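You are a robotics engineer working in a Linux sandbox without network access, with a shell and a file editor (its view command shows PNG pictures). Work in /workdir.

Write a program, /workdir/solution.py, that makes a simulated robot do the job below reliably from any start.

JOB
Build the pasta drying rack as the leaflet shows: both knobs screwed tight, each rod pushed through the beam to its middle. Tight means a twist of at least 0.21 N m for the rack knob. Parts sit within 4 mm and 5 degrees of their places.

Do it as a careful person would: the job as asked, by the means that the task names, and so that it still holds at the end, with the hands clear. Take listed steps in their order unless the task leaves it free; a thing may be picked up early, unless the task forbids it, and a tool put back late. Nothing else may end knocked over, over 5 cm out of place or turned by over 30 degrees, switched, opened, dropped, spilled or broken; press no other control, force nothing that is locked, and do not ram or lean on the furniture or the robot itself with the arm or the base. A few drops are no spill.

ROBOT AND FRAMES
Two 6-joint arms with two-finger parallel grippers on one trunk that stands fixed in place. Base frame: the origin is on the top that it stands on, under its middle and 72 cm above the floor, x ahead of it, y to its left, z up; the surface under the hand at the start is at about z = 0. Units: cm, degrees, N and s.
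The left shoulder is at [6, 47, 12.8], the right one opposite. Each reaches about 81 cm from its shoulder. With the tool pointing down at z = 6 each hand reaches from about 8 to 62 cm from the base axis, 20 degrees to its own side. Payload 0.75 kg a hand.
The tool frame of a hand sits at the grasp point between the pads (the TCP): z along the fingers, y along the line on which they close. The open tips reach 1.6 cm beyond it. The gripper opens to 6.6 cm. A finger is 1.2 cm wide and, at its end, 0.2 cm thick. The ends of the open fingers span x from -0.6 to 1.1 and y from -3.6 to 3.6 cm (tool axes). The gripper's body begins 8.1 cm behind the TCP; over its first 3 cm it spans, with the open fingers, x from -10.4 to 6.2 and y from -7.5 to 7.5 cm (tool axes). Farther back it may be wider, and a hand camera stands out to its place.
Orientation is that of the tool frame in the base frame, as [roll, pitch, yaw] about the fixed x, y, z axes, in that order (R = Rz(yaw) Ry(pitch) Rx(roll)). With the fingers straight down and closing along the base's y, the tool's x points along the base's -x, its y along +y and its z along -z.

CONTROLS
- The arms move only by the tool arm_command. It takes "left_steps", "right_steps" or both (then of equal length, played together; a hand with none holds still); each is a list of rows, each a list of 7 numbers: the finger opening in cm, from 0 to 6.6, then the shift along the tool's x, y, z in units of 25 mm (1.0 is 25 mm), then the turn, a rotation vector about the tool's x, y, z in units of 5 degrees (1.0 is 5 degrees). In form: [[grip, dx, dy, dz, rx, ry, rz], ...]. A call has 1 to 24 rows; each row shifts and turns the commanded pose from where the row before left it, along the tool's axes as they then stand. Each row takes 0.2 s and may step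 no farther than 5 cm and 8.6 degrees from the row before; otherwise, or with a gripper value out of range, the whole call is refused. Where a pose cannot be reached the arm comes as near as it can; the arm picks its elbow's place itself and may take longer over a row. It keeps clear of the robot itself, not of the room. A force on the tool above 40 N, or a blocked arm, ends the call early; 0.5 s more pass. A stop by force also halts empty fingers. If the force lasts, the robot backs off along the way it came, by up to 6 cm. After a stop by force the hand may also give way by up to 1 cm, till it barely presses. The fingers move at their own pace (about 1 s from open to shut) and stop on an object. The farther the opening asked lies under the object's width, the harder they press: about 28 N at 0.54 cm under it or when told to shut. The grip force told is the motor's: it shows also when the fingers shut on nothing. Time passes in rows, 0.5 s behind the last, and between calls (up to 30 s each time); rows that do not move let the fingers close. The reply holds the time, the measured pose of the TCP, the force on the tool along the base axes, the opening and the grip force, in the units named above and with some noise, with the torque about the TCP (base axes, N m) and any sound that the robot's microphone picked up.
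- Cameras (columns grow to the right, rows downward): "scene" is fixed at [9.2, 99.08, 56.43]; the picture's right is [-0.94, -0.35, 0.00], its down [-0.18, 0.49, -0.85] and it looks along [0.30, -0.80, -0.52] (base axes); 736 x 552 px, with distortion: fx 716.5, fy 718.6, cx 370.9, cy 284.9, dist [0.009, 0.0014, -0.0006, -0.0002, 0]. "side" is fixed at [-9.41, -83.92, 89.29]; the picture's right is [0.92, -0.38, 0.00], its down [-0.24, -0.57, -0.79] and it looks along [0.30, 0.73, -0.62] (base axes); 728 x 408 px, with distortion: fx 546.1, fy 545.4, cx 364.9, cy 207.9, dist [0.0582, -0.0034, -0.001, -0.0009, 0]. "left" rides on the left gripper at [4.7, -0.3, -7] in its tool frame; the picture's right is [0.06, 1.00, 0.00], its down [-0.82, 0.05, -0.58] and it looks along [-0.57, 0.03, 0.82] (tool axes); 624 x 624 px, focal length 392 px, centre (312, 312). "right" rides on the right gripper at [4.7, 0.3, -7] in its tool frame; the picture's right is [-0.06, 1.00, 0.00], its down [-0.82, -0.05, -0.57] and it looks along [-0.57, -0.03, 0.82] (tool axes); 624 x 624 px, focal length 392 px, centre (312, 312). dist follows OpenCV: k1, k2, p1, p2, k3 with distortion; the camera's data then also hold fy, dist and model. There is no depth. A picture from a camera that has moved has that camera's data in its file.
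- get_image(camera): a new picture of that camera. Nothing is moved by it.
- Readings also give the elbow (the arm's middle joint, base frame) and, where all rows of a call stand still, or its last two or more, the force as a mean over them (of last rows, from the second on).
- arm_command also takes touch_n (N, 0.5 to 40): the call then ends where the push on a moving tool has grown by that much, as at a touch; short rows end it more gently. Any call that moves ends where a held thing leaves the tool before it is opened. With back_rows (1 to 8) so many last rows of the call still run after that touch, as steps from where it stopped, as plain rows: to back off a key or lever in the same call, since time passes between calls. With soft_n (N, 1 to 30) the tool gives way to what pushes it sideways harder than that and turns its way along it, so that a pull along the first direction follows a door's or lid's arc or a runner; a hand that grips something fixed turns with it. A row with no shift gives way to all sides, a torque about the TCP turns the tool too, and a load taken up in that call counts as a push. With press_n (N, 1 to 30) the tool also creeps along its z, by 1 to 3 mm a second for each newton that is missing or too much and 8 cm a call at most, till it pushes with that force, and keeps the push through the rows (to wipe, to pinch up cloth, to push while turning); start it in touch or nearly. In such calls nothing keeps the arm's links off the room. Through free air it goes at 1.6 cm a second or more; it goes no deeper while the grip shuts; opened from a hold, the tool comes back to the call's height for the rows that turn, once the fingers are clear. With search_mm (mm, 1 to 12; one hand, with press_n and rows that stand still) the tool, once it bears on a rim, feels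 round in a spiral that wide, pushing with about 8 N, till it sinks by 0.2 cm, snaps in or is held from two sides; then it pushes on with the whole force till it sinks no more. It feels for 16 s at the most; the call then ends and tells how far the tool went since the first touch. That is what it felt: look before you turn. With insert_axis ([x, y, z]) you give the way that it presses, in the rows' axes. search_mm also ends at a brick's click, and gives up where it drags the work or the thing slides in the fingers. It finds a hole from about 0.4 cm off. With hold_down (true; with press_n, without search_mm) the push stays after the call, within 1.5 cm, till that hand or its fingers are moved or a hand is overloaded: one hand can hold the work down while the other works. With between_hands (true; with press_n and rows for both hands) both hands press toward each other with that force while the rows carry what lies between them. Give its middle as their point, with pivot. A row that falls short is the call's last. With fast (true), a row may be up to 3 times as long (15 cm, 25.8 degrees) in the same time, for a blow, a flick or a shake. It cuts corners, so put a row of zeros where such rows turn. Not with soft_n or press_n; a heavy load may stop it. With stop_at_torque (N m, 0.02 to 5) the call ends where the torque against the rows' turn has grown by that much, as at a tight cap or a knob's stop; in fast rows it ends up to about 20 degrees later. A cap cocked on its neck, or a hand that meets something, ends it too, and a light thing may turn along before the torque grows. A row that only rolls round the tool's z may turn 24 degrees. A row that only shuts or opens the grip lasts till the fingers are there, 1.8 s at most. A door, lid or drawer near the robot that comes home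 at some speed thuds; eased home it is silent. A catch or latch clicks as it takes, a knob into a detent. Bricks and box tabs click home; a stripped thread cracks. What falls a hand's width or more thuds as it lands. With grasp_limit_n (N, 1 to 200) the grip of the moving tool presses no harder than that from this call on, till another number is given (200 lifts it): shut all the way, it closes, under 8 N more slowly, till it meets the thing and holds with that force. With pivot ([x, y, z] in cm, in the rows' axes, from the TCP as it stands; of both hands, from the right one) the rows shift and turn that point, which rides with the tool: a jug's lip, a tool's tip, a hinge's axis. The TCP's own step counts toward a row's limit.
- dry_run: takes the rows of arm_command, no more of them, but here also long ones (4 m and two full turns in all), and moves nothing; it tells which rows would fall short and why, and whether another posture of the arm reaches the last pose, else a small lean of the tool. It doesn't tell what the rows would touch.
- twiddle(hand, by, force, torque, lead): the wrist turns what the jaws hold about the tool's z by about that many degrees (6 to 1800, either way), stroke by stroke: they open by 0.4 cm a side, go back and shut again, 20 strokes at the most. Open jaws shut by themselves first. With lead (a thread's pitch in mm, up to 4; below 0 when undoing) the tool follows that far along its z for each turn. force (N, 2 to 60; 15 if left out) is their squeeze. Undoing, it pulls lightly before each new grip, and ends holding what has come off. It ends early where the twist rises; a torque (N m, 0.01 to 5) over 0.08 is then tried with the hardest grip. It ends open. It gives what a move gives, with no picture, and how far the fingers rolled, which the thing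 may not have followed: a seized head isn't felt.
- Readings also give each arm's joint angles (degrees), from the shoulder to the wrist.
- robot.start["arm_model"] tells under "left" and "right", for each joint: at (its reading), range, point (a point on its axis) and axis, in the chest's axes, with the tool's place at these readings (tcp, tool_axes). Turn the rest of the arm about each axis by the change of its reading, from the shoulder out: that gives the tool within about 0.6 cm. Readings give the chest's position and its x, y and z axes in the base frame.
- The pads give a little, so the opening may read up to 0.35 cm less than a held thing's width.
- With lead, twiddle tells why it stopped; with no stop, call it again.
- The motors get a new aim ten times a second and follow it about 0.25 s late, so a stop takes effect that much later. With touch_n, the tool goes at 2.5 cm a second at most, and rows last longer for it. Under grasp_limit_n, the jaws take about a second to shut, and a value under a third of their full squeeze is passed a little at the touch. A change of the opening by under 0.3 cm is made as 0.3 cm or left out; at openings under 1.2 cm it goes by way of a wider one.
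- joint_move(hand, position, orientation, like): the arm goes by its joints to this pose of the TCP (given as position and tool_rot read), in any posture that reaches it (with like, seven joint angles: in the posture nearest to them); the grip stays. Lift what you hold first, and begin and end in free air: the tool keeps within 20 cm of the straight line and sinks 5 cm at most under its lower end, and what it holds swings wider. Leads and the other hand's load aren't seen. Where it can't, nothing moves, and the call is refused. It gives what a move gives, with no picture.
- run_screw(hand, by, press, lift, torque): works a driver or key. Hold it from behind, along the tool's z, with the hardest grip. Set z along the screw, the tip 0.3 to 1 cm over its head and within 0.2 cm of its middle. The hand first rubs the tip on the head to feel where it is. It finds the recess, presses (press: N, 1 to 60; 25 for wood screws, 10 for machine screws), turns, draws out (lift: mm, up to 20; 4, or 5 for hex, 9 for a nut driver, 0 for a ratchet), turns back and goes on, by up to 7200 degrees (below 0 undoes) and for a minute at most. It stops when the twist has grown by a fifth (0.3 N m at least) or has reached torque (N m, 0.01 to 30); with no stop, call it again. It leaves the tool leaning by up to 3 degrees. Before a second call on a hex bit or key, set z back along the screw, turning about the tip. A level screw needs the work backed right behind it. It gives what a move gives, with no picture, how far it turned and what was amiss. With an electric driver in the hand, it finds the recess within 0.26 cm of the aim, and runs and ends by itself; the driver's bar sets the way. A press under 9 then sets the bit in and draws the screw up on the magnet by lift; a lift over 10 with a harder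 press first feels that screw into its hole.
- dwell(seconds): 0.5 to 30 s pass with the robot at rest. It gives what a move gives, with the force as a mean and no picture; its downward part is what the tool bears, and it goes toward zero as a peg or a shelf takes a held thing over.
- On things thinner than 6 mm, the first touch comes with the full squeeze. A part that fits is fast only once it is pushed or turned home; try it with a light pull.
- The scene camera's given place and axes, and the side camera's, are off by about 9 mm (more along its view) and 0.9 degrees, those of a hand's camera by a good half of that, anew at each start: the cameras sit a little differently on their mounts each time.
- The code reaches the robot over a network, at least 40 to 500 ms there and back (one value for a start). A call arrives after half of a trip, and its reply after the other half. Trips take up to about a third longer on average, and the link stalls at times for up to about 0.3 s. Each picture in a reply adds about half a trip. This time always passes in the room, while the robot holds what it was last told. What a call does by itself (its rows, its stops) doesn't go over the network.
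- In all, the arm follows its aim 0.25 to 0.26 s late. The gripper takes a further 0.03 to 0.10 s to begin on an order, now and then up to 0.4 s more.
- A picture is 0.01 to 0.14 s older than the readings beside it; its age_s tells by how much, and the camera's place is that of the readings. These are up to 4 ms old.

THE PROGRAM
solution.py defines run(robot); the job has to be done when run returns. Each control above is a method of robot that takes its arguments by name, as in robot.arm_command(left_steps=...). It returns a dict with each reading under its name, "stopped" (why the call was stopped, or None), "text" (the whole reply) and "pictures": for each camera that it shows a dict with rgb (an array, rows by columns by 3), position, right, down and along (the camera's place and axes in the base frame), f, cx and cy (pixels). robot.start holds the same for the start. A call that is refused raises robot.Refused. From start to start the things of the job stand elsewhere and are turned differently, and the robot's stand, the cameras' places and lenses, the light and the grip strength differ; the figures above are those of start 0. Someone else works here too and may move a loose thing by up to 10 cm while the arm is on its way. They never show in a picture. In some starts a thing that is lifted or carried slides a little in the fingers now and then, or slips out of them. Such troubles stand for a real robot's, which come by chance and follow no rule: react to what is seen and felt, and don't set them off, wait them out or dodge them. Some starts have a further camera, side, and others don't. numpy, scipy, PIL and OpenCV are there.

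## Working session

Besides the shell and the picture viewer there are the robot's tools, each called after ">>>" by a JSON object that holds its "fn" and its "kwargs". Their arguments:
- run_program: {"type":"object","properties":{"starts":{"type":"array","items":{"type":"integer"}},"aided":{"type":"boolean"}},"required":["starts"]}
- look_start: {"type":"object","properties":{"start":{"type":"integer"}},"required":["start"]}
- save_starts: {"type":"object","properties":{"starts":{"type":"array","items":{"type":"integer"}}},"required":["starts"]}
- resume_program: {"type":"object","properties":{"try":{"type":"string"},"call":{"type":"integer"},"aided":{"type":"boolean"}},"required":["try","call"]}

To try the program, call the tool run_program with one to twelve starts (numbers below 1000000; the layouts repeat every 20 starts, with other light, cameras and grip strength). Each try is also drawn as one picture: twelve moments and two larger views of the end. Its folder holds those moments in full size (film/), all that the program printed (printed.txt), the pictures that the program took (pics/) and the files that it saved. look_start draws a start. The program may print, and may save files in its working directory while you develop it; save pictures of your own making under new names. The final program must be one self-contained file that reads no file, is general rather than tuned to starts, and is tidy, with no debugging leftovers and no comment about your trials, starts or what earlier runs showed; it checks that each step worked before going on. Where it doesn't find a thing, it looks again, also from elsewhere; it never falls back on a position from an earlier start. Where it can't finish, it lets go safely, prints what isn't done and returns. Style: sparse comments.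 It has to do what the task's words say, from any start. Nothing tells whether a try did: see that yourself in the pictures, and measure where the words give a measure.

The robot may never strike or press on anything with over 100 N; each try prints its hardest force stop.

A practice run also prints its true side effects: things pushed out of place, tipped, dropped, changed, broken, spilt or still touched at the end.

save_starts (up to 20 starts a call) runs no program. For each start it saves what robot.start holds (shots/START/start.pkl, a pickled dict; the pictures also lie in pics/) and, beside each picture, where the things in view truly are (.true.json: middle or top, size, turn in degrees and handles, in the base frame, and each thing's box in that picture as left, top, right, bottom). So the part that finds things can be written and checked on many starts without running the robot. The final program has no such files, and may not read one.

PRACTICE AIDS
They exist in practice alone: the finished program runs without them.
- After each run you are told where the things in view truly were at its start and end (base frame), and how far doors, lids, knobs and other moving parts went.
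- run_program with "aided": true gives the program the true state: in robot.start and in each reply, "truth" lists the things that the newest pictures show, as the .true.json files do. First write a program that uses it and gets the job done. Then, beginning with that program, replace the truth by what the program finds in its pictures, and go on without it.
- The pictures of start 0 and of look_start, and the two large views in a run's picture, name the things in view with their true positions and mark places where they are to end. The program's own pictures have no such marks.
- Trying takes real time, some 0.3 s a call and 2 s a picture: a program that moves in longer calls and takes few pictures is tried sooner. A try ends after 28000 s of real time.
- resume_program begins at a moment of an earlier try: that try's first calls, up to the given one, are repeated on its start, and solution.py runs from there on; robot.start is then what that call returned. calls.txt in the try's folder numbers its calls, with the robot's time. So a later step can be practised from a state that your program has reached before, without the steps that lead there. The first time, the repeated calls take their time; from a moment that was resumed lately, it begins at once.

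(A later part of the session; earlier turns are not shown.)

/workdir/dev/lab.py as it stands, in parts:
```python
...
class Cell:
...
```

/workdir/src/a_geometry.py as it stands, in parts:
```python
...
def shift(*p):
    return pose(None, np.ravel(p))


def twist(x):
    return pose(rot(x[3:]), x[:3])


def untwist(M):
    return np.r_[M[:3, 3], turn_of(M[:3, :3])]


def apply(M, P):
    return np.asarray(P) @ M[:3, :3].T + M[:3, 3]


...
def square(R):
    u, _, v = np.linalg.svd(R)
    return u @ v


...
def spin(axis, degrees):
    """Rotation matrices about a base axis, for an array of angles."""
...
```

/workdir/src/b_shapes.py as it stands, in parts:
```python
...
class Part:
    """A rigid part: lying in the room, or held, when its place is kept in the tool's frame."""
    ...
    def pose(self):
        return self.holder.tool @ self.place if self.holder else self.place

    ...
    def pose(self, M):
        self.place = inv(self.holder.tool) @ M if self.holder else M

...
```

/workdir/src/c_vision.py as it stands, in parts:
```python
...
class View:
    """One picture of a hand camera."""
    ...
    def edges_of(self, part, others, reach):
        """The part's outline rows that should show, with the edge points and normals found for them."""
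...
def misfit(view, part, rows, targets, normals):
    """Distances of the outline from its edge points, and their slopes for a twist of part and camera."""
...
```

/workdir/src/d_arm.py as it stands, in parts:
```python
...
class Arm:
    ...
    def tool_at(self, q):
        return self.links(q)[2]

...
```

```bash
cd /workdir; cat > dev/t7.py <<'EOF'
from lab import *
import sys,types
class FakeRobot: pass
def load(n):
    log,true,start=pickle.load(open(f'/workdir/runs/008_start{n}/log.pkl','rb'))
    r=FakeRobot(); r.start=start
    return log,true,Cell(r)
if __name__=='__main__':
  for n in (0,3,5):
    log,true,c=load(n)
    print('start',n,len(log), [ (a.shoulder,a.lengths,a.crook) for a in c.arms])
    for e in log:
        print(e['arm'][0],e['joints'].round(0),'sh %.2f n %d'%(e['share'],e['n']),untwist(inv(e['pred'])@e['seen']),np.sqrt(np.diag(e['cov'])).round(2))
    break
EOF
cd dev; python3 t7.py
```

```text
start 0 48 [(array([ 6.  , 46.99, 12.8 ]), array([30.58, 30.01, 19.97]), np.float64(11.221259597241735)), (array([  6.  , -47.01,  12.8 ]), array([30.59, 30.  , 19.97]), np.float64(11.231724321509091))]
r [60. 23. 90. 57. 22. 33.] sh 0.85 n 169 [-0.08 -0.06 -0.05 -0.29  0.29 -0.11] [0.22 0.28 0.09 0.32 0.55 0.29]
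r [57. 36. 73. 56. 33. 40.] sh 0.86 n 156 [-0.3  -0.08  0.02 -0.42  0.81 -0.19] [0.12 0.08 0.02 0.17 0.33 0.16]
r [55. 36. 78. 70. 32. -5.] sh 0.76 n 149 [-0.13 -0.06  0.06 -0.2   0.31 -0.05] [0.11 0.13 0.11 0.13 0.12 0.21]
r [43. 41. 64. 64. 62. -1.] sh 0.82 n 163 [-0.06  0.1  -0.06 -0.09  0.24  0.05] [0.04 0.1  0.04 0.21 0.16 0.27]
r [ 41.  34.  86.  76.  54. -39.] sh 0.76 n 171 [-0.13 -0.02 -0.1  -0.39  0.45 -0.07] [0.03 0.05 0.02 0.09 0.1  0.19]
r [ 37.  26.  99.  84.  54. -47.] sh 0.78 n 259 [-0.05 -0.14  0.01 -0.42  0.32 -0.41] [0.05 0.06 0.03 0.09 0.12 0.23]
r [ 58.  23.  99. 101.  21.  56.] sh 0.91 n 247 [-0.3   0.09  0.07  0.28  0.93  0.02] [0.08 0.07 0.04 0.13 0.21 0.12]
r [44. 46. 53. 62. 65. 66.] sh 0.92 n 192 [-0.11  0.11  0.02  0.08  0.43  0.16] [0.18 0.11 0.06 0.24 0.48 0.29]
r [ 36.  45.  67.  72.  68. 124.] sh 0.94 n 191 [-0.16  0.13 -0.09  0.36  0.49  0.05] [0.08 0.05 0.04 0.13 0.22 0.14]
r [ 41.  44.  60.  66.  62. 132.] sh 0.93 n 227 [-0.2   0.16 -0.04  0.4   0.68 -0.06] [0.11 0.05 0.03 0.1  0.26 0.14]
r [ 46.  25.  82.  56.  46. 137.] sh 0.99 n 200 [-0.23  0.02 -0.1   0.12  0.47  0.25] [0.2  0.14 0.06 0.27 0.5  0.25]
r [ 74.  42.  36.  -9.  69. 109.] sh 1.00 n 157 [-0.15 -0.16 -0.02 -0.41  0.27 -0.02] [0.2  0.16 0.05 0.26 0.34 0.08]
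r [ 71.  15.  96. -17.  28.  62.] sh 0.84 n 222 [-0.02 -0.08 -0.01 -0.15 -0.13 -0.19] [0.09 0.09 0.04 0.17 0.16 0.09]
r [ 78.  27.  88. -57.  26.  62.] sh 0.73 n 130 [-0.16 -0.03  0.04  0.23 -0.15 -0.1 ] [0.36 0.38 0.37 0.61 0.19 0.63]
r [ 77.  33.  89. -89.  25. 121.] sh 0.62 n 114 [ 0.38 -0.59  0.48 -1.06  0.03 -1.01] [0.39 0.22 0.27 0.21 0.22 0.28]
r [  75.   21.  108. -113.   18.  103.] sh 0.74 n 162 [ 0.01 -0.17  0.03 -0.27 -0.2  -0.92] [0.04 0.07 0.03 0.11 0.08 0.17]
r [ 82.  29.  90. -80.  30. 162.] sh 0.76 n 108 [ 0.36 -0.33 -0.22 -1.08 -0.6  -0.61] [0.26 0.78 0.41 0.69 0.9  0.21]
r [ 74.  18.  96. -35.  17. 161.] sh 1.00 n 173 [-0.54 -0.26  0.2  -0.97  1.32 -0.01] [0.22 0.11 0.14 0.25 0.48 0.09]
r [  83.   18.  112. -115.   33.  -72.] sh 0.86 n 212 [-0.27 -0.01  0.05  0.01  1.06  0.29] [0.07 0.16 0.12 0.29 0.13 0.1 ]
r [  79.   20.  104.  -84.   26. -106.] sh 1.00 n 144 [-0.4  -0.03  0.25 -0.11  1.43  0.35] [0.16 0.12 0.15 0.27 0.43 0.09]
r [  83.   30.   86.  -66.   41. -115.] sh 0.99 n 145 [-0.39  0.14  0.29  0.25  1.31  0.38] [0.13 0.13 0.14 0.31 0.38 0.08]
r [ 71.  38.  72. -21.  19. -88.] sh 0.84 n 155 [-0.15  0.28  0.51  1.48  0.95 -0.77] [0.12 0.09 0.1  0.26 0.2  0.29]
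r [  70.   38.   61.   -9.   46. -123.] sh 0.96 n 119 [-0.1  -0.03  0.24  0.27  0.35  0.28] [0.16 0.12 0.09 0.32 0.23 0.15]
r [  57.   23.  101.   94.   19. -161.] sh 0.77 n 149 [-0.02  0.14  0.09  0.45  0.15 -0.56] [0.05 0.05 0.03 0.12 0.1  0.28]
l [-23. -10.  99. -16.  89. -43.] sh 1.00 n 206 [ 0.02 -0.07 -0.03 -0.15 -0.06 -0.05] [0.17 0.2  0.08 0.38 0.27 0.09]
l [  5.  32.  75. -44. 113. -55.] sh 1.00 n 198 [-0.28  0.22  0.11  0.36  0.74 -0.17] [0.07 0.16 0.12 0.32 0.17 0.1 ]
l [ 23.  30.  97. -50. 106. -86.] sh 0.96 n 193 [ 0.07 -0.08 -0.14 -0.19  0.02 -0.1 ] [0.1  0.06 0.07 0.14 0.25 0.13]
l [  25.   14.  114.  -53.   95. -105.] sh 1.00 n 240 [-0.02 -0.19 -0.15 -0.39  0.27 -0.3 ] [0.1  0.05 0.04 0.1  0.22 0.13]
l [   9.   42.   63.  -42.  120. -162.] sh 0.97 n 210 [-0.01 -0.17 -0.07 -0.4   0.04 -0.4 ] [0.13 0.07 0.07 0.12 0.22 0.06]
l [ -80.   30.   90.   45.   95. -138.] sh 0.85 n 164 [ 0.08 -0.23 -0.09 -0.52 -0.1  -0.29] [0.06 0.09 0.02 0.18 0.11 0.09]
l [ -80.   17.  118.   49.   85. -152.] sh 0.72 n 85 [ 0.13  0.08 -0.12  0.02 -0.37 -0.31] [0.55 0.39 0.61 0.86 0.33 0.64]
l [-72.  32.  78.  35. 112. -83.] sh 0.77 n 132 [ 0.04  0.09 -0.1   0.03 -0.21  0.05] [0.21 0.26 0.12 0.35 0.41 0.25]
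l [-78.  19.  83.  32.  99. -41.] sh 1.00 n 160 [-0.05 -0.07 -0.07 -0.18  0.04  0.03] [0.25 0.2  0.09 0.38 0.43 0.09]
l [-74.   2. 101.  28.  84. -65.] sh 1.00 n 219 [-0.06  0.03  0.02  0.12  0.05  0.09] [0.13 0.07 0.04 0.14 0.2  0.09]
l [-58.  14.  89.  20.  93.  37.] sh 1.00 n 147 [ 0.12  0.06  0.01  0.09 -0.23 -0.08] [0.21 0.12 0.07 0.24 0.5  0.13]
l [-72.  31.  67.  33. 116.  54.] sh 1.00 n 202 [-0.01  0.18  0.04  0.27  0.12 -0.09] [0.1  0.14 0.07 0.27 0.2  0.07]
l [-74.  41.  66.  39. 119.  64.] sh 0.94 n 202 [ 0.07  0.14  0.07  0.22 -0.   -0.1 ] [0.06 0.1  0.06 0.22 0.14 0.12]
l [-68.  39.  69.  34. 116.  90.] sh 0.91 n 148 [ 0.18  0.1  -0.01  0.12 -0.16 -0.15] [0.12 0.12 0.13 0.37 0.26 0.3 ]
l [-107.    0.  128.   53.   89.  108.] sh 0.98 n 184 [ 0.12  0.09 -0.05  0.15 -0.15 -0.1 ] [0.18 0.24 0.27 0.38 0.31 0.16]
l [-108.   -7.  143.   66.   78.   62.] sh 0.94 n 187 [ 0.14  0.07  0.06  0.14 -0.24 -0.02] [0.2  0.09 0.07 0.15 0.29 0.13]
l [-107.  -16.  156.   70.   74.   38.] sh 0.96 n 212 [ 0.02  0.03 -0.01  0.04 -0.09  0.02] [0.13 0.06 0.05 0.14 0.19 0.12]
l [-72. -10. 124.  37.  72.  45.] sh 1.00 n 142 [ 0.1   0.11  0.04  0.16 -0.07 -0.05] [0.27 0.18 0.13 0.47 0.46 0.24]
l [ 18.  16. 110. -47.  94.  77.] sh 0.96 n 194 [ 0.12  0.11  0.08  0.21 -0.05 -0.47] [0.05 0.03 0.04 0.08 0.06 0.23]
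l [ 15.  16. 112. -52.  93.  86.] sh 0.91 n 148 [ 0.05 -0.01  0.29  0.15 -0.04 -0.35] [0.14 0.07 0.28 0.16 0.12 0.54]
l [ -6.  38.  70. -44. 111.  61.] sh 0.99 n 154 [ 0.11  0.01 -0.18  0.08 -0.05 -0.29] [0.13 0.17 0.21 0.3  0.19 0.29]
l [ 12.  39.  73. -43. 115. 121.] sh 0.88 n 186 [ 0.21  0.01  0.01  0.09 -0.15 -0.56] [0.06 0.1  0.04 0.14 0.11 0.16]
l [ 16. -18. 150. -68.  73.  16.] sh 1.00 n 229 [-0.02 -0.01  0.03  0.01  0.02  0.04] [0.11 0.05 0.03 0.1  0.25 0.12]
l [-12. -59. 159. -44.  43. 165.] sh 1.00 n 185 [-0.02 -0.05 -0.1  -0.11  0.26  0.14] [0.16 0.11 0.16 0.23 0.21 0.25]
```

```bash
cd /workdir; cat > dev/t8.py <<'EOF'
from t7 import *
def frames(arm,q,dl=(0,0,0),ds=(0,0,0)):
    """joint axes, points, tool"""
    L=arm.lengths+dl; S=arm.shoulder+ds
    R1=spin(2,q[0]); Ru=R1@spin(1,q[1]+arm.crook); E=S+L[0]*Ru[:,2]
    Rf=R1@spin(1,q[1]+q[2]); W=E+L[1]*Rf[:,2]
    R4=Rf@spin(2,q[3]); R5=R4@spin(1,q[4]); R6=R5@spin(2,q[5])
    T=pose(R6,W+L[2]*R6[:,2])
    axes=np.array([Z,R1[:,1],R1[:,1],Rf[:,2],R4[:,1],R5[:,2]]); pts=np.array([S,S,E,W,W,W])
    return axes,pts,T
def grav(arm,q):
    axes,pts,T=frames(arm,q); S,E,W=pts[1],pts[2],pts[3]
    masses=[(0.8,S+0.7*(E-S),1),(0.32,E+0.35*(W-E),2),(0.41,E+0.85*(W-E),3),(0.12,apply(T,[0,0,-15]),4),(0.55,apply(T,[-0.8,0,-10]),5)]
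    tau=np.zeros(6)
    for m,c,last in masses:
        for j in range(last+1): tau[j]+=axes[j]@np.cross((c-pts[j])/100,[0,0,-9.81*m])
    return tau
def solve(log,c,terms,verbose=True,floor=(0.01,)*3+(0.02,)*3):
    names=[];pri=[]
    def add(n,k,s): names.append((n,len(pri),k)); pri.extend(np.broadcast_to(s,k))
    add('base',6,[20,20,.3 if 'basez' in terms else 1e-4,*([.5,.5] if 'basetilt' in terms else [1e-4]*2),20])
    for a in c.arms:
        add(a.name+'bias',6,6); add(a.name+'mount',6,[1,1,1,1,1,1])
        if 'flex' in terms: add(a.name+'flex',6,[1e-3,.5,.5,2,2,10])
        if 'lash' in terms: add(a.name+'lash',6,[1e-3,1,1,1,1,1])
        if 'dir' in terms: add(a.name+'dir',6,1)
        if 'shoulder' in terms: add(a.name+'sh',3,1)
        if 'len' in terms: add(a.name+'len',3,.5)
        if 'gain' in terms: add(a.name+'gain',6,.02)
        if 'tilt' in terms: add(a.name+'tilt',2,1)
    pri=np.array(pri); arms={a.name:a for a in c.arms}
    good=[e for e in log if e['share']>0.7]
    for e in good:
        a=arms[e['arm']]; e['tau']=grav(a,e['joints']); e['T0']=frames(a,e['joints'])[2]
        e['W']=np.linalg.cholesky(inv(e['cov']/25+np.diag(np.square(floor)))).T
    def cam(e,P):
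        a=arms[e['arm']]; n=a.name; q=e['joints']+P[n+'bias']
        if 'flex' in terms: q=q+P[n+'flex']*e['tau']
        if 'lash' in terms: q=q+P[n+'lash']*np.tanh(e['tau']/0.02)
        if 'dir' in terms: q=q+P[n+'dir']*e['dir']
        if 'gain' in terms: q=q+P[n+'gain']*e['joints']
        T=frames(a,q,P.get(n+'len',np.zeros(3)),P.get(n+'sh',np.zeros(3)))[2]
        if 'tilt' in terms: T=shift(a.shoulder)@pose(rot([*P[n+'tilt'],0]))@shift(-a.shoulder)@T
        return T@inv(e['T0'])@e['read']@twist(P[n+'mount'])
    def un(x): return {n:x[i:i+k]*pri[i:i+k] for n,i,k in names}
    def errs(x):
        P=un(x); B=TRUE@twist(P['base'])
        return [untwist(inv(B@e['seen'])@cam(e,P)) for e in good]
    def res(x): return np.concatenate([x]+[e['W']@d for e,d in zip(good,errs(x))])
    r=least_squares(res,np.zeros(len(pri)),loss='soft_l1',f_scale=2,max_nfev=25)
    E=np.array(errs(r.x)); P=un(r.x)
    at=np.array([apply(twist(d),[0,0,25])-[0,0,25] for d in E])
    print(terms,'cost %.0f'%r.cost,'median',np.median(np.abs(E),0),'at25',np.sqrt(np.mean(at**2,0)).round(3))
    if verbose:
        for k,v in P.items(): print('    ',k,v.round(3))
    return P,good,E,r
if __name__=='__main__':
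  for n in (0,3,5):
    log,TRUE,c=load(n); print('START',n)
    for p,e in zip([log[0]]+log,log): e['dir']=np.sign(e['joints']-p['joints'])
    solve(log,c,())
    for t in [('shoulder',),('flex',),('lash',),('dir',),('len',),('gain',),('tilt',),('basez','basetilt')]: solve(log,c,t,False)
EOF
cd dev; time python3 t8.py
```

```text
START 0
() cost 1074 median [0.06 0.07 0.06 0.1  0.12 0.08] at25 [0.05 0.04 0.12]
     base [ 0.7  -0.1  -0.   -0.    0.    0.42]
     leftbias [-0.64 -0.06  0.19  1.45 -2.44 -2.62]
     leftmount [ 0.51  0.41 -0.74  0.16  0.   -0.17]
     rightbias [ 0.27  0.16 -0.12 -1.51 -1.01 -2.04]
     rightmount [-0.76 -0.15  0.18  0.48 -0.61  0.96]
('shoulder',) cost 902 median [0.05 0.06 0.05 0.13 0.08 0.07] at25 [0.04 0.04 0.12]
('flex',) cost 1014 median [0.07 0.07 0.06 0.11 0.12 0.08] at25 [0.05 0.04 0.12]
('lash',) cost 1020 median [0.07 0.06 0.05 0.12 0.14 0.08] at25 [0.05 0.05 0.12]
('dir',) cost 1041 median [0.06 0.07 0.06 0.11 0.12 0.08] at25 [0.05 0.04 0.12]
('len',) cost 913 median [0.06 0.06 0.04 0.13 0.09 0.08] at25 [0.05 0.04 0.12]
('gain',) cost 980 median [0.06 0.06 0.04 0.11 0.13 0.06] at25 [0.05 0.04 0.12]
('tilt',) cost 825 median [0.05 0.05 0.05 0.1  0.1  0.07] at25 [0.05 0.04 0.11]
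('basez', 'basetilt') cost 888 median [0.06 0.05 0.05 0.11 0.13 0.07] at25 [0.05 0.05 0.12]
START 3
() cost 907 median [0.08 0.05 0.06 0.1  0.14 0.11] at25 [0.08 0.06 0.1 ]
     base [-0.47 -0.18 -0.    0.    0.   -0.33]
     leftbias [ 0.1  -0.22  0.17 -0.82  1.    1.36]
     leftmount [-0.22 -0.36  0.36 -0.17  0.02  0.47]
     rightbias [ 0.05  0.07  0.46 -0.85  0.9   0.09]
     rightmount [-0.37 -0.41 -0.27  0.27  1.45 -2.17]
('shoulder',) cost 720 median [0.08 0.07 0.05 0.13 0.16 0.09] at25 [0.08 0.06 0.1 ]
('flex',) cost 828 median [0.09 0.05 0.06 0.1  0.14 0.1 ] at25 [0.08 0.06 0.1 ]
('lash',) cost 842 median [0.09 0.05 0.06 0.09 0.14 0.1 ] at25 [0.08 0.06 0.1 ]
('dir',) cost 811 median [0.1  0.06 0.05 0.12 0.15 0.1 ] at25 [0.09 0.06 0.09]
('len',) cost 798 median [0.07 0.06 0.06 0.1  0.15 0.08] at25 [0.08 0.06 0.1 ]
('gain',) cost 793 median [0.09 0.04 0.06 0.12 0.13 0.09] at25 [0.08 0.07 0.1 ]
('tilt',) cost 570 median [0.05 0.05 0.04 0.07 0.1  0.11] at25 [0.08 0.06 0.09]
('basez', 'basetilt') cost 688 median [0.06 0.05 0.06 0.1  0.13 0.1 ] at25 [0.08 0.06 0.09]
START 5
() cost 1026 median [0.07 0.04 0.06 0.11 0.1  0.08] at25 [0.25 0.05 0.36]
     base [-0.03  0.24  0.   -0.   -0.    0.4 ]
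     leftbias [ 0.47  0.12  0.05 -0.64  0.26  6.49]
     leftmount [-0.21 -0.02  1.27  0.18 -0.6  -0.18]
     rightbias [-1.2   0.05 -0.45  4.26  0.63 -1.41]
     rightmount [ 0.69 -0.04 -0.11  0.03 -0.25 -0.29]
('shoulder',) cost 708 median [0.04 0.05 0.05 0.06 0.07 0.09] at25 [0.24 0.05 0.36]
('flex',) cost 812 median [0.06 0.04 0.05 0.08 0.09 0.07] at25 [0.25 0.05 0.36]
('lash',) cost 2512 median [0.06 0.08 0.11 0.12 0.15 0.14] at25 [0.27 0.11 0.41]
('dir',) cost 839 median [0.07 0.03 0.05 0.04 0.11 0.09] at25 [0.25 0.05 0.36]
('len',) cost 1316 median [0.06 0.07 0.05 0.14 0.12 0.09] at25 [0.25 0.09 0.36]
('gain',) cost 1537 median [0.06 0.06 0.06 0.14 0.14 0.13] at25 [0.26 0.09 0.37]
('tilt',) cost 784 median [0.06 0.03 0.05 0.09 0.1  0.08] at25 [0.25 0.05 0.36]
('basez', 'basetilt') cost 788 median [0.07 0.04 0.05 0.09 0.1  0.08] at25 [0.25 0.05 0.36]
real	2m12.650s
user	2m36.396s
sys	0m0.519s
```

```bash
cd /workdir; cat > dev/t9.py <<'EOF'
from t7 import *
def vframes(arm,q,dl=np.zeros(3),ds=np.zeros(3)):
    L=arm.lengths+dl; S=arm.shoulder+ds; q=q.T
    R1=spin(2,q[0]); Ru=R1@spin(1,q[1]+arm.crook); E=S+L[0]*Ru[...,2]
    Rf=R1@spin(1,q[1]+q[2]); W=E+L[1]*Rf[...,2]
    R4=Rf@spin(2,q[3]); R5=R4@spin(1,q[4]); R6=R5@spin(2,q[5])
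    T=np.zeros((q.shape[1],4,4)); T[:,:3,:3]=R6; T[:,:3,3]=W+L[2]*R6[...,2]; T[:,3,3]=1
    return T
from t8 import grav
def prep(n):
    log,TRUE,c=load(n); arms={a.name:a for a in c.arms}; out=[]
    for p,e in zip([log[0]]+log,log): e['dir']=np.sign(e['joints']-p['joints'])
    for e in log:
        a=arms[e['arm']]; a.calibrated=True
        a.read_joints=e['joints']; a.tool=a.tool_at(e['joints']); R=e['read']
        v=View(a,dict(rgb=e['rgb'],right=R[:3,0],down=R[:3,1],along=R[:3,2],position=R[:3,3],f=392.,cx=312,cy=312))
        base=Part('base',np.eye(4)); v.pose=e['seen']
        rows,tg,nm,ex=v.edges_of(base,[],3)
        r,_,J=misfit(v,base,rows,tg,nm)
        ok=np.abs(r)<0.8
        if e['share']<0.7: continue
        Jf=np.sum((tg-v.centre)*nm,1)/392
        kinds=rows[:,13]
        Jall=np.c_[J,Jf,nm,(kinds==WOOD)*1.,np.sum((tg-v.centre)*nm,1)*np.sum((tg-v.centre)**2,1)/392**2][ok]
        out.append(dict(arm=e['arm'],joints=e['joints'],read=e['read'],seen=e['seen'],J=Jall,r=r[ok],tau=grav(a,e['joints']),dir=e['dir'],rows=rows[ok],miss=e['miss'],force=e['force']))
    return out,TRUE,c
def solve(D,TRUE,c,terms,verbose=False,floor=(0.005,)*3+(0.01,)*3,px=0.5):
    names=[];pri=[]
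    def add(n,k,s): names.append((n,len(pri),k)); pri.extend(np.broadcast_to(s,k))
    add('base',6,[20,20,.3 if 'basez' in terms else 1e-4,*([.5,.5] if 'basetilt' in terms else [1e-4]*2),20])
    for a in c.arms:
        add(a.name+'bias',6,6); add(a.name+'mount',6,[.5,.5,1,.6,.6,.6])
        add(a.name+'intr',5,[5 if 'f' in terms else 1e-4,*[3 if 'c' in terms else 1e-4]*2,.5 if 'edge' in terms else 1e-4,.05 if 'k1' in terms else 1e-6])
        if 'flex' in terms: add(a.name+'flex',6,[1e-3,.5,.5,2,2,10])
        if 'lash' in terms: add(a.name+'lash',6,[1e-3,1,1,1,1,1])
        if 'dir' in terms: add(a.name+'dir',6,1)
        if 'miss' in terms: add(a.name+'miss',6,1)
        if 'shoulder' in terms: add(a.name+'sh',3,1)
        if 'len' in terms: add(a.name+'len',3,.5)
        if 'gain' in terms: add(a.name+'gain',6,.02)
        if 'tilt' in terms: add(a.name+'tilt',2,1)
    pri=np.array(pri); G={}
    for a in c.arms:
        d=[e for e in D if e['arm']==a.name]; g={k:np.array([e[k] for e in d]) for k in ('joints','read','seen','tau','dir','miss')}
        g['pre']=inv(vframes(a,g['joints']))@g['read']; Ws=[];bs=[]
        for e in d:
            # marginalise a small free pose jitter
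            A=np.c_[e['J'],e['r']]/px; H=A.T@A; S=np.diag(1/np.square(floor))
            H=H-H[:,:6]@inv(H[:6,:6]+S)@H[:6]
            w,V=np.linalg.eigh(H); Ws.append((V*np.sqrt(np.maximum(w,0))).T); e['min']=H[-1,-1]-H[-1,:6]@np.linalg.solve(H[:6,:6],H[:6,-1])
        g['W']=np.array(Ws); g['min']=np.array([e['min'] for e in d]); G[a]=g
    def un(x): return {n:x[i:i+k]*pri[i:i+k] for n,i,k in names}
    def res(x):
        P=un(x); B=TRUE@twist(P['base']); out=[];E=[]
        for a,g in G.items():
            n=a.name; q=g['joints']+P[n+'bias']
            if 'flex' in terms: q=q+P[n+'flex']*g['tau']
            if 'lash' in terms: q=q+P[n+'lash']*np.tanh(g['tau']/0.02)
            if 'dir' in terms: q=q+P[n+'dir']*g['dir']
            if 'miss' in terms: q=q+P[n+'miss']*g['miss']
            if 'gain' in terms: q=q+P[n+'gain']*g['joints']
            T=vframes(a,q,P.get(n+'len',np.zeros(3)),P.get(n+'sh',np.zeros(3)))
            if 'tilt' in terms: T=shift(a.shoulder)@pose(rot([*P[n+'tilt'],0]))@shift(-a.shoulder)@T
            M=inv(B@g['seen'])@T@g['pre']@twist(P[n+'mount'])
            xi=np.c_[M[:,:3,3],Rotation.from_matrix(M[:,:3,:3]).as_rotvec(degrees=True)]
            z=np.c_[xi,np.tile(P[n+'intr'],(len(xi),1)),np.ones(len(xi))]
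            out.append(np.einsum('nij,nj->ni',g['W'],z)); E.append(xi)
        return np.vstack(out),np.vstack(E)
    x=np.zeros(len(pri)); mins=np.concatenate([g['min'] for g in G.values()])
    for it in range(14):
        r,E=res(x); chi=np.sum(r**2,1)-mins; w=1/(1+np.maximum(chi,0)/(4*max(np.median(chi),2)))
        J=np.stack([(res(x+1e-4*d)[0]-r)/1e-4 for d in np.eye(len(x))],-1)
        A=(J*np.sqrt(w)[:,None,None]).reshape(-1,len(x)); b=(r*np.sqrt(w)[:,None]).ravel()
        H=A.T@A+np.eye(len(x)); x=x-np.linalg.solve(H,A.T@b+x)
    P=un(x); S=un(np.sqrt(np.diag(inv(H))))
    print('%-40s'%(terms,),'chi median %.1f q80 %.1f'%(np.median(chi),np.quantile(chi,.8)),'pose',np.median(np.abs(E),0).round(3))
    if verbose:
        for k,v in P.items(): print('    ',k,v.round(3),'+-',S[k].round(2))
    return P,E,chi
if __name__=='__main__':
  for n in (0,3,5):
    D,TRUE,c=prep(n); print('START',n); pickle.dump(D,open(f'/tmp/D{n}.pkl','wb'))
    solve(D,TRUE,c,(),True)
    for t in ['f','c','edge','k1','shoulder','flex','lash','dir','miss','len','gain','tilt','basez','basetilt']: solve(D,TRUE,c,(t,))
EOF
cd dev; time python3 t9.py
```

```text
START 0
()                                       chi median 50.6 q80 88.7 pose [0.07 0.08 0.06 0.12 0.13 0.08]
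     base [ 0.66 -0.16 -0.   -0.    0.    0.4 ] +- [0.01 0.01 0.   0.   0.   0.01]
     leftbias [-0.73 -0.07  0.16  1.43 -2.41 -2.58] +- [0.01 0.01 0.01 0.   0.01 0.58]
     leftmount [ 0.51  0.39 -0.72  0.15  0.03 -0.21] +- [0.05 0.01 0.   0.01 0.33 0.48]
     leftintr [-0. -0. -0. -0. -0.] +- [0. 0. 0. 0. 0.]
     rightbias [ 0.26  0.14 -0.06 -1.46 -1.   -1.4 ] +- [0.   0.01 0.01 0.01 0.   0.56]
     rightmount [-0.81 -0.12  0.15  0.5  -0.26  0.45] +- [0.05 0.01 0.01 0.01 0.32 0.46]
     rightintr [-0. -0. -0. -0.  0.] +- [0. 0. 0. 0. 0.]
('f',)                                   chi median 55.6 q80 88.5 pose [0.08 0.08 0.07 0.15 0.13 0.07]
('c',)                                   chi median 52.0 q80 90.9 pose [0.09 0.08 0.05 0.1  0.17 0.08]
('edge',)                                chi median 45.8 q80 78.4 pose [0.07 0.07 0.07 0.11 0.12 0.09]
('k1',)                                  chi median 51.1 q80 87.3 pose [0.07 0.08 0.06 0.12 0.13 0.08]
('shoulder',)                            chi median 30.1 q80 71.4 pose [0.05 0.06 0.05 0.14 0.11 0.08]
('flex',)                                chi median 44.5 q80 82.8 pose [0.08 0.06 0.06 0.13 0.15 0.09]
('lash',)                                chi median 45.5 q80 73.3 pose [0.07 0.08 0.06 0.12 0.13 0.08]
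('dir',)                                 chi median 44.5 q80 76.4 pose [0.07 0.08 0.05 0.11 0.13 0.08]
('miss',)                                chi median 49.3 q80 84.4 pose [0.07 0.08 0.05 0.12 0.13 0.07]
('len',)                                 chi median 34.7 q80 62.1 pose [0.06 0.05 0.05 0.12 0.1  0.08]
('gain',)                                chi median 48.8 q80 81.2 pose [0.07 0.07 0.05 0.12 0.12 0.07]
('tilt',)                                chi median 35.5 q80 64.2 pose [0.06 0.06 0.05 0.1  0.11 0.08]
('basez',)                               chi median 43.1 q80 85.0 pose [0.08 0.07 0.06 0.15 0.15 0.08]
('basetilt',)                            chi median 40.0 q80 85.2 pose [0.07 0.06 0.05 0.09 0.14 0.09]
START 3
()                                       chi median 60.9 q80 97.9 pose [0.1  0.06 0.07 0.17 0.19 0.14]
     base [-0.49 -0.15 -0.    0.    0.   -0.36] +- [0.01 0.01 0.   0.   0.   0.01]
     leftbias [ 0.09 -0.2   0.18 -0.81  1.01  1.9 ] +- [0.01 0.01 0.01 0.   0.01 0.58]
     leftmount [-0.26 -0.34  0.33 -0.14  0.3   0.04] +- [0.05 0.01 0.01 0.01 0.34 0.47]
     leftintr [-0.  0. -0. -0.  0.] +- [0. 0. 0. 0. 0.]
     rightbias [ 0.06  0.11  0.41 -0.79  0.92 -1.01] +- [0.01 0.01 0.01 0.01 0.01 0.58]
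     rightmount [-0.26 -0.39 -0.25  0.36  0.76 -1.21] +- [0.05 0.01 0.01 0.01 0.33 0.47]
     rightintr [-0.  0.  0. -0. -0.] +- [0. 0. 0. 0. 0.]
('f',)                                   chi median 52.3 q80 96.6 pose [0.1  0.06 0.08 0.14 0.19 0.14]
('c',)                                   chi median 49.6 q80 101.9 pose [0.09 0.06 0.07 0.17 0.14 0.15]
('edge',)                                chi median 57.6 q80 82.6 pose [0.1  0.06 0.08 0.18 0.19 0.14]
('k1',)                                  chi median 60.6 q80 98.1 pose [0.1  0.06 0.07 0.17 0.19 0.14]
('shoulder',)                            chi median 37.3 q80 57.6 pose [0.09 0.08 0.05 0.14 0.19 0.15]
('flex',)                                chi median 47.9 q80 77.9 pose [0.1  0.07 0.06 0.15 0.19 0.13]
('lash',)                                chi median 47.7 q80 87.2 pose [0.09 0.07 0.06 0.12 0.17 0.13]
('dir',)                                 chi median 49.9 q80 83.9 pose [0.1  0.07 0.07 0.15 0.18 0.13]
('miss',)                                chi median 54.7 q80 97.9 pose [0.09 0.06 0.07 0.17 0.19 0.14]
('len',)                                 chi median 45.8 q80 76.9 pose [0.09 0.08 0.06 0.16 0.18 0.12]
('gain',)                                chi median 44.8 q80 80.1 pose [0.09 0.07 0.07 0.14 0.16 0.11]
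('tilt',)                                chi median 26.5 q80 54.9 pose [0.05 0.06 0.04 0.1  0.08 0.1 ]
('basez',)                               chi median 57.2 q80 95.6 pose [0.1  0.07 0.07 0.16 0.18 0.13]
('basetilt',)                            chi median 41.9 q80 70.7 pose [0.07 0.07 0.06 0.13 0.15 0.11]
START 5
()                                       chi median 47.1 q80 93.8 pose [0.06 0.04 0.05 0.08 0.1  0.1 ]
     base [ 0.01  0.21 -0.   -0.   -0.    0.43] +- [0.01 0.01 0.   0.   0.   0.01]
     leftbias [ 0.51  0.16 -0.08 -0.68  0.32  6.72] +- [0.01 0.01 0.01 0.   0.01 0.58]
     leftmount [-0.19 -0.01  1.33  0.29 -0.56 -0.39] +- [0.04 0.01 0.   0.01 0.33 0.48]
     leftintr [ 0. -0.  0.  0.  0.] +- [0. 0. 0. 0. 0.]
     rightbias [-1.21  0.05 -0.46  4.2   0.57 -2.07] +- [0.01 0.01 0.01 0.01 0.01 0.57]
     rightmount [ 0.71 -0.03 -0.14  0.03 -0.64  0.16] +- [0.05 0.01 0.01 0.01 0.33 0.46]
     rightintr [-0.  0. -0. -0.  0.] +- [0. 0. 0. 0. 0.]
('f',)                                   chi median 45.6 q80 96.9 pose [0.06 0.05 0.06 0.11 0.1  0.11]
('c',)                                   chi median 40.0 q80 90.0 pose [0.06 0.04 0.07 0.16 0.11 0.08]
('edge',)                                chi median 44.8 q80 97.6 pose [0.06 0.04 0.06 0.08 0.11 0.1 ]
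('k1',)                                  chi median 44.0 q80 101.2 pose [0.06 0.04 0.07 0.07 0.1  0.1 ]
('shoulder',)                            chi median 23.5 q80 67.4 pose [0.05 0.03 0.05 0.07 0.07 0.07]
('flex',)                                chi median 43.2 q80 81.2 pose [0.05 0.05 0.05 0.07 0.1  0.09]
('lash',)                                chi median 45.2 q80 83.6 pose [0.06 0.04 0.05 0.04 0.12 0.08]
('dir',)                                 chi median 46.9 q80 91.7 pose [0.06 0.04 0.05 0.06 0.11 0.11]
('miss',)                                chi median 46.8 q80 98.4 pose [0.06 0.04 0.05 0.06 0.11 0.12]
('len',)                                 chi median 26.6 q80 93.4 pose [0.06 0.04 0.06 0.06 0.07 0.06]
('gain',)                                chi median 39.6 q80 72.0 pose [0.05 0.04 0.06 0.1  0.07 0.09]
('tilt',)                                chi median 40.1 q80 70.6 pose [0.06 0.04 0.04 0.06 0.13 0.1 ]
('basez',)                               chi median 46.8 q80 92.9 pose [0.05 0.04 0.05 0.08 0.1  0.1 ]
('basetilt',)                            chi median 40.6 q80 72.4 pose [0.07 0.04 0.05 0.09 0.1  0.07]
real	0m12.849s
user	0m19.408s
sys	0m0.475s
```

```bash
cd /workdir/dev; cat > t10.py <<'EOF'
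from t9 import *
for n in (0,3,5):
    log,TRUE,c=load(n); D=pickle.load(open(f'/tmp/D{n}.pkl','rb')); print('START',n)
    b=('shoulder','tilt','edge')
    solve(D,TRUE,c,b,True)
    for t in ['f','c','k1','flex','lash','dir','miss','len','gain']: solve(D,TRUE,c,b+(t,))
EOF
python3 t10.py | cut -c1-150
```

```text
START 0
('shoulder', 'tilt', 'edge')             chi median 23.0 q80 49.4 pose [0.04 0.06 0.06 0.11 0.13 0.08]
     base [ 0.69 -0.24  0.   -0.    0.    0.36] +- [0.76 0.85 0.   0.   0.   0.85]
     leftbias [-0.66 -0.02  0.09  1.43 -2.4  -2.65] +- [0.85 0.02 0.01 0.   0.01 0.58]
     leftmount [ 0.51  0.37 -0.68  0.16 -0.03 -0.09] +- [0.05 0.01 0.01 0.01 0.33 0.48]
     leftintr [-0.   -0.    0.   -0.17  0.  ] +- [0.   0.   0.   0.02 0.  ]
     leftsh [-0.01 -0.13  0.06] +- [0.99 0.71 0.01]
     lefttilt [ 0.12 -0.03] +- [0.01 0.02]
     rightbias [ 0.22  0.06  0.09 -1.45 -0.95 -0.29] +- [0.85 0.05 0.02 0.01 0.01 0.57]
     rightmount [-0.89 -0.02  0.04  0.51  0.32 -0.37] +- [0.05 0.01 0.01 0.01 0.33 0.47]
     rightintr [-0.    0.   -0.   -0.06 -0.  ] +- [0.   0.   0.   0.03 0.  ]
     rightsh [ 0.01  0.13 -0.21] +- [0.99 0.71 0.02]
     righttilt [-0.01 -0.34] +- [0.04 0.04]
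('shoulder', 'tilt', 'edge', 'f')        chi median 23.0 q80 52.0 pose [0.05 0.07 0.06 0.13 0.13 0.09]
('shoulder', 'tilt', 'edge', 'c')        chi median 20.5 q80 49.0 pose [0.04 0.06 0.05 0.1  0.13 0.08]
('shoulder', 'tilt', 'edge', 'k1')       chi median 22.7 q80 48.5 pose [0.04 0.06 0.05 0.11 0.13 0.09]
('shoulder', 'tilt', 'edge', 'flex')     chi median 19.6 q80 51.0 pose [0.04 0.05 0.05 0.11 0.12 0.09]
('shoulder', 'tilt', 'edge', 'lash')     chi median 21.7 q80 42.6 pose [0.04 0.06 0.05 0.1  0.13 0.08]
('shoulder', 'tilt', 'edge', 'dir')      chi median 20.5 q80 42.3 pose [0.05 0.06 0.05 0.11 0.12 0.08]
('shoulder', 'tilt', 'edge', 'miss')     chi median 20.2 q80 45.4 pose [0.04 0.06 0.06 0.11 0.12 0.09]
('shoulder', 'tilt', 'edge', 'len')      chi median 20.9 q80 45.8 pose [0.05 0.06 0.05 0.11 0.13 0.09]
('shoulder', 'tilt', 'edge', 'gain')     chi median 20.2 q80 48.6 pose [0.04 0.05 0.05 0.11 0.11 0.08]
START 3
('shoulder', 'tilt', 'edge')             chi median 23.5 q80 56.3 pose [0.04 0.04 0.04 0.1  0.08 0.11]
     base [-0.49 -0.09 -0.   -0.    0.   -0.38] +- [0.73 0.82 0.   0.   0.   0.84]
     leftbias [ 0.18 -0.42  0.24 -0.8   1.04  2.04] +- [0.84 0.02 0.01 0.   0.01 0.59]
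     leftmount [-0.27 -0.32  0.35 -0.09  0.3   0.07] +- [0.05 0.01 0.01 0.01 0.34 0.48]
     leftintr [-0.    0.   -0.   -0.17 -0.  ] +- [0.   0.   0.   0.02 0.  ]
     leftsh [ 0.01 -0.    0.01] +- [0.99 0.71 0.01]
     lefttilt [0.01 0.28] +- [0.01 0.03]
     rightbias [ 0.16  0.68  0.28 -0.74  0.89 -1.97] +- [0.84 0.07 0.02 0.01 0.01 0.58]
     rightmount [-0.17 -0.39 -0.26  0.34  0.16 -0.28] +- [0.05 0.01 0.01 0.01 0.33 0.47]
     rightintr [-0.    0.    0.   -0.01 -0.  ] +- [0.   0.   0.   0.02 0.  ]
     rightsh [-0.    0.    0.08] +- [0.99 0.71 0.02]
     righttilt [ 0.08 -0.65] +- [0.05 0.06]
('shoulder', 'tilt', 'edge', 'f')        chi median 22.6 q80 44.2 pose [0.04 0.03 0.07 0.07 0.08 0.11]
('shoulder', 'tilt', 'edge', 'c')        chi median 22.2 q80 45.5 pose [0.04 0.05 0.04 0.09 0.09 0.11]
('shoulder', 'tilt', 'edge', 'k1')       chi median 23.3 q80 54.8 pose [0.04 0.04 0.04 0.09 0.08 0.11]
('shoulder', 'tilt', 'edge', 'flex')     chi median 19.9 q80 55.9 pose [0.05 0.05 0.04 0.09 0.07 0.1 ]
('shoulder', 'tilt', 'edge', 'lash')     chi median 22.8 q80 41.0 pose [0.04 0.05 0.04 0.09 0.08 0.09]
('shoulder', 'tilt', 'edge', 'dir')      chi median 21.2 q80 52.7 pose [0.04 0.04 0.04 0.1  0.08 0.1 ]
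('shoulder', 'tilt', 'edge', 'miss')     chi median 20.0 q80 45.1 pose [0.04 0.04 0.04 0.08 0.08 0.1 ]
('shoulder', 'tilt', 'edge', 'len')      chi median 20.6 q80 59.1 pose [0.05 0.04 0.04 0.09 0.08 0.11]
('shoulder', 'tilt', 'edge', 'gain')     chi median 21.0 q80 53.2 pose [0.04 0.05 0.05 0.1  0.07 0.11]
START 5
('shoulder', 'tilt', 'edge')             chi median 18.5 q80 43.9 pose [0.06 0.03 0.05 0.05 0.08 0.09]
     base [-0.09  0.23 -0.   -0.   -0.    0.4 ] +- [0.76 0.79 0.   0.   0.   0.84]
     leftbias [ 0.26  0.31 -0.06 -0.7   0.15  6.4 ] +- [0.84 0.02 0.02 0.   0.01 0.59]
     leftmount [-0.17 -0.06  1.39  0.28 -0.67 -0.27] +- [0.04 0.01 0.01 0.01 0.34 0.48]
     leftintr [-0.  -0.   0.   0.1  0. ] +- [0.   0.   0.   0.03 0.  ]
     leftsh [-0.01  0.23  0.15] +- [0.99 0.71 0.02]
     lefttilt [-0.05  0.02] +- [0.01 0.03]
     rightbias [-1.1   0.01 -0.54  4.19  0.49 -1.81] +- [0.84 0.05 0.02 0.01 0.01 0.57]
     rightmount [ 0.7  -0.12  0.04  0.04 -0.56  0.08] +- [0.05 0.01 0.01 0.01 0.33 0.47]
     rightintr [-0.    0.    0.   -0.15  0.  ] +- [0.   0.   0.   0.02 0.  ]
     rightsh [ 0.01 -0.23  0.04] +- [0.99 0.71 0.02]
     righttilt [0.07 0.31] +- [0.04 0.05]
('shoulder', 'tilt', 'edge', 'f')        chi median 18.1 q80 43.8 pose [0.06 0.03 0.05 0.05 0.08 0.1 ]
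('shoulder', 'tilt', 'edge', 'c')        chi median 17.7 q80 41.7 pose [0.06 0.04 0.06 0.12 0.1  0.09]
('shoulder', 'tilt', 'edge', 'k1')       chi median 17.5 q80 43.7 pose [0.06 0.03 0.05 0.06 0.08 0.09]
('shoulder', 'tilt', 'edge', 'flex')     chi median 17.5 q80 40.1 pose [0.06 0.03 0.05 0.06 0.09 0.09]
('shoulder', 'tilt', 'edge', 'lash')     chi median 18.6 q80 41.0 pose [0.06 0.03 0.05 0.06 0.08 0.09]
('shoulder', 'tilt', 'edge', 'dir')      chi median 17.7 q80 40.0 pose [0.05 0.03 0.05 0.06 0.07 0.09]
('shoulder', 'tilt', 'edge', 'miss')     chi median 18.0 q80 41.9 pose [0.06 0.03 0.05 0.06 0.08 0.08]
('shoulder', 'tilt', 'edge', 'len')      chi median 17.3 q80 37.7 pose [0.06 0.03 0.05 0.06 0.09 0.09]
('shoulder', 'tilt', 'edge', 'gain')     chi median 17.3 q80 42.8 pose [0.07 0.04 0.05 0.07 0.08 0.07]
```

```bash
cd /workdir; tail -3 runs/006_start0/calls.txt | cut -c1-200; ls runs/006_start0 runs/007_start0; cat runs/007_start0/printed.txt | cut -c1-220 | head -60; python3 - <<'EOF'
import json,glob
for n in range(20):
    T={}
    for f in glob.glob(f'/workdir/shots/{n}/pics/*.true.json')+glob.glob(f'/workdir/shots/{n}/*.true.json'):
        d=json.load(open(f)); d=d if isinstance(d,list) else d.get('things',d)
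        for t in d: T[t['name']]=t
    if n==0: print(T.keys()); print(T[[k for k in T if 'knob' in k][0]])
    s=''
    for k,t in T.items():
        if any(w in k for w in('base','beam','post','knob','rest')): s+=' %s(%.0f,%.0f,%.0f)'%(k.replace('rack ','')[:4],t['centre'][0],t['centre'][1],t['yaw'])
    print(n,s)
EOF
```

```text
47 78.6 s arm_command
48 78.8 s get_image
49 79.1 s get_image
runs/006_start0:
cal.pkl
calls.txt
film
film.png
g0.png
g1.png
g2.png
h0.png
h1.png
h2.png
pics
printed.txt
solution.py

runs/007_start0:
a0.png
a1.png
b0.png
b1.png
c0.png
c1.png
calls.txt
d0.png
d1.png
film
film.png
pics
printed.txt
solution.py
post 0.9619047619047619 [0.02 0.05 0.08 0.1  0.1  0.1 ] [33.98 44.45  1.1 ]
True
at grasp tcp [36.99 44.31  1.94] F [ 1.2  0.  -1.3] tq [-0.05, 0.15, 0.0] w 5.0 0.0 []
shut tcp [37.   44.31  1.96] F [ 1.3  0.  -1. ] tq [-0.01, -0.06, 0.03] w 2.13 28.0 []
in hand [   2.7    -0.04    1.61    0.15 -105.03   -0.06]
fit 0.9516129032258065 [0.04 0.02 0.08 0.06 0.45 1.37] [   2.57   -0.06    1.67    0.08 -104.87    0.19]
fit 0.9838709677419355 [0.04 0.02 0.08 0.05 0.41 1.37] [   2.63   -0.07    1.66    0.11 -105.04    0.21]
fit 0.8870967741935484 [0.05 0.02 0.08 0.06 0.49 1.34] [   2.53   -0.01    1.57    0.18 -104.62    0.47]
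above foot [-0.12  0.15  0.34] [-0.02  0.37  0.22] F [ 1.5  0.9 -3.3]
   truth rack post [39.4, 53.5, 1.1] -108.0 90 [0.0, 2.2]
   truth rack post [36.4, 9.1, 15.6] -173.0 0 [2.7, 28.6]
   truth drying rack base [34.4, 22.9, 1.3] -83.0 0 [0.0, 2.6]
0 foot [0.09 0.39 0.59] [ 0.8  -0.11  0.28] F [-0.3  0.7 -1.1]
1 foot [0.27 0.58 0.75] [ 1.29 -0.58  0.38] F [ 1.2 -0.9 -0.2]
2 foot [0.17 0.22 0.36] [ 1.47 -0.69  0.3 ] F [0.3 0.1 0.5]
3 foot [0.26 0.13 0.32] [ 1.59 -0.92  0.15] F [ 1.  -0.4  0.9]
4 foot [0.34 0.1  0.3 ] [ 1.3  -1.45  0.45] F [-1.   1.8  5.8]
5 foot [0.51 0.16 0.26] [ 1.12 -2.01  0.63] F [-0.8  1.7  7.9]
6 foot [0.7  0.23 0.26] [ 0.96 -2.57  0.9 ] F [-1.3  1.7 10.6]
7 foot [0.87 0.27 0.27] [ 1.06 -3.1   0.76] F [-1.5  1.  13. ]
8 foot [1.08 0.31 0.31] [ 1.22 -3.54  0.79] F [-1.2  2.2 15.5]
fit 0.9523809523809523 [0.05 0.02 0.09 0.07 0.49 1.4 ] [   2.51   -0.07    1.44   -0.42 -101.38   -0.07]
seen foot [0.34 0.11 0.33] [ 0.51 -0.3   0.92] F [-1.2  2.2 15.5]
   truth rack post [39.4, 53.5, 1.1] -108.0 90 [0.0, 2.2]
   truth rack post [36.3, 8.8, 15.5] -172.0 1 [2.6, 28.5]
   truth drying rack base [34.4, 22.9, 1.3] -83.0 0 [0.0, 2.6]
   truth rack post [39.4, 53.5, 1.1] -108.0 90 [0.0, 2.2]
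   truth rack post [35.3, 15.8, 12.7] -172.0 35 [1.4, 24.0]
   truth drying rack base [34.4, 22.9, 1.3] -83.0 0 [0.0, 2.6]
released foot [0.67 1.11 0.35] [ 2.83 -0.97  0.18] F [ 3.2 -2.4 -2.7]
post 0.8962264150943396 [0.02 0.05 0.08 0.1  0.1  0.1 ] [38.41 53.95  1.1 ]
False
at grasp tcp [41.31 53.07  1.96] F [ 1.7 -0.4  0. ] tq [-0.03, 0.05, 0.02] w 5.0 0.1 []
shut tcp [41.33 53.13  1.96] F [5.2 1.1 2.1] tq [0.08, 0.33, 0.03] w 2.13 27.6 []
in hand [   2.7    -0.12    1.61    0.27 -104.93    0.14]
fit 1.0 [0.04 0.02 0.07 0.05 0.39 1.3 ] [   2.65   -0.07    1.65    0.17 -104.87   -0.05]
fit 0.9838709677419355 [0.04 0.02 0.08 0.05 0.43 1.41] [   2.62   -0.08    1.89    0.24 -107.6     0.17]
fit 0.8253968253968254 [0.06 0.02 0.08 0.07 0.6  1.34] [   2.59   -0.02    1.88    0.12 -107.43    0.44]
above foot [-0.08  0.13  0.56] [ 0.17 -0.13 -0.19] F [-0.2  0.1 -1.1]
   truth rack post [32.8, 36.9, 16.1] -173.0 0 [3.1, 29.0]
   truth rack post [34.7, 20.8, 3.7] -173.0 90 [2.6, 4.8]
   truth drying rack base [34.4, 22.9, 1.3] -83.0 0 [0.0, 2.6]
0 foot [-0.05  0.2   0.35] [ 0.53  0.13 -0.16] F [0.  0.5 0.2]
1 foot [0.01 0.04 0.  ] [ 0.61  0.03 -0.32] F [ 0.9 -0.5  1.3]
2 foot [ 0.09  0.12 -0.17] [ 0.27 -0.32  0.02] F [-2.   1.2  7.2]
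3 foot [ 0.25  0.16 -0.19] [ 0.25 -0.83  0.19] F [-1.1  2.5 14.2]
4 foot [ 0.46  0.29 -0.18] [ 0.27 -1.53  0.46] F [-2.6  3.4 21.1]
5 foot [ 0.62  0.42 -0.19] [ 0.34 -1.94  0.72] F [-3.8  2.4 25.2]
fit 0.8852459016393442 [0.06 0.02 0.09 0.08 0.57 1.4 ] [   2.69   -0.09    1.77   -1.38 -105.13   -0.95]
seen foot [ 0.05  0.   -0.26] [-1.41  0.35  1.03] F [-3.8  2.4 25.2]
   truth rack post [33.1, 36.7, 15.3] -172.0 2 [2.3, 28.3]
   truth rack post [34.7, 20.8, 3.7] -173.0 90 [2.6, 4.8]
   truth drying rack base [34.4, 22.9, 1.3] -83.0 0 [0.0, 2.6]
   truth rack post [32.6, 36.8, 13.5] -173.0 0 [0.5, 26.4]
   truth rack post [34.7, 20.8, 3.7] -173.0 90 [2.6, 4.8]
   truth drying rack base [34.4, 22.9, 1.3] -83.0 0 [0.0, 2.6]
released foot [-0.4   0.31 -2.03] [0.77 1.56 0.35] F [-2.4 -1.7 -0.7]
dict_keys(['drying rack base', 'drilled beam', 'rack post', 'drying rod', 'rack knob', 'rod rest', 'press barrel', 'bronze pasta die'])
{'name': 'rack knob', 'centre': [14.2, 33.3, 1.2], 'size': [3.0, 3.0, 2.4], 'yaw': 30.0, 'tilt': 0, 'foot_top_z': [0.0, 2.4]}
0  dryi(34,23,-83) dril(48,23,-91) post(35,44,-93) knob(14,33,30) rod (35,-13,-94)
1  dryi(36,35,-92) dril(48,36,-92) post(35,54,-90) knob(19,27,83)
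2  dryi(33,10,-94) dril(46,9,-94) post(30,33,-96) knob(12,21,174) rod (30,-22,-97)
3  dryi(35,12,-93) dril(46,10,-86) post(28,33,-83) knob(25,21,83) rod (29,-22,-98)
4  dryi(35,13,87) dril(46,13,-85) post(34,33,-85) knob(23,14,108) rod (36,-21,-83)
5  dryi(32,18,-94) dril(44,16,84) post(34,38,-90) knob(16,21,102) rod (30,-17,-93)
6  dryi(34,23,-89) dril(46,24,89) post(36,44,-89) knob(24,27,158) rod (21,-14,-80)
7  dryi(33,14,-83) dril(44,14,-90) post(34,34,-90) knob(21,22,-24) rod (24,-19,-96)
8  dryi(35,25,-84) dril(46,22,-89) post(32,45,-88) knob(16,33,-147)
9  dryi(32,15,-90) dril(48,6,-93) post(36,35,-90) knob(17,3,-137) rod (31,-22,-91)
10  dryi(30,13,-87) dril(42,15,-99) post(34,34,-90) knob(17,26,-145) rod (24,-22,-104)
11  dryi(31,12,-88) dril(45,9,-82) post(28,34,-94) knob(20,12,156) rod (25,-21,-100)
12  dryi(30,20,-90) dril(41,23,-92) post(30,44,-91) knob(16,28,-59)
13  dryi(31,11,-97) dril(45,16,-83) post(36,35,-90) knob(18,19,-1) rod (26,-24,-90)
14  dryi(36,21,-88) dril(46,17,-93) post(33,49,-89) knob(24,24,-100) rod (24,-15,-95)
15  dryi(32,19,-82) dril(47,19,-84) post(34,39,-94) knob(18,6,-105) rod (32,-17,-72)
16  dryi(36,13,-88) dril(46,14,-91) post(33,36,-92) knob(24,26,43) rod (31,-22,-102)
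17  dryi(34,16,-88) dril(46,16,-96) post(27,39,-89) knob(24,0,132) rod (36,-18,-99)
18  dryi(35,31,-87) dril(45,34,-90) post(34,53,-87) knob(24,34,-40)
19  dryi(30,11,-87) dril(44,16,93) post(36,35,-90) knob(20,-5,-108) rod (35,-21,-89)
```

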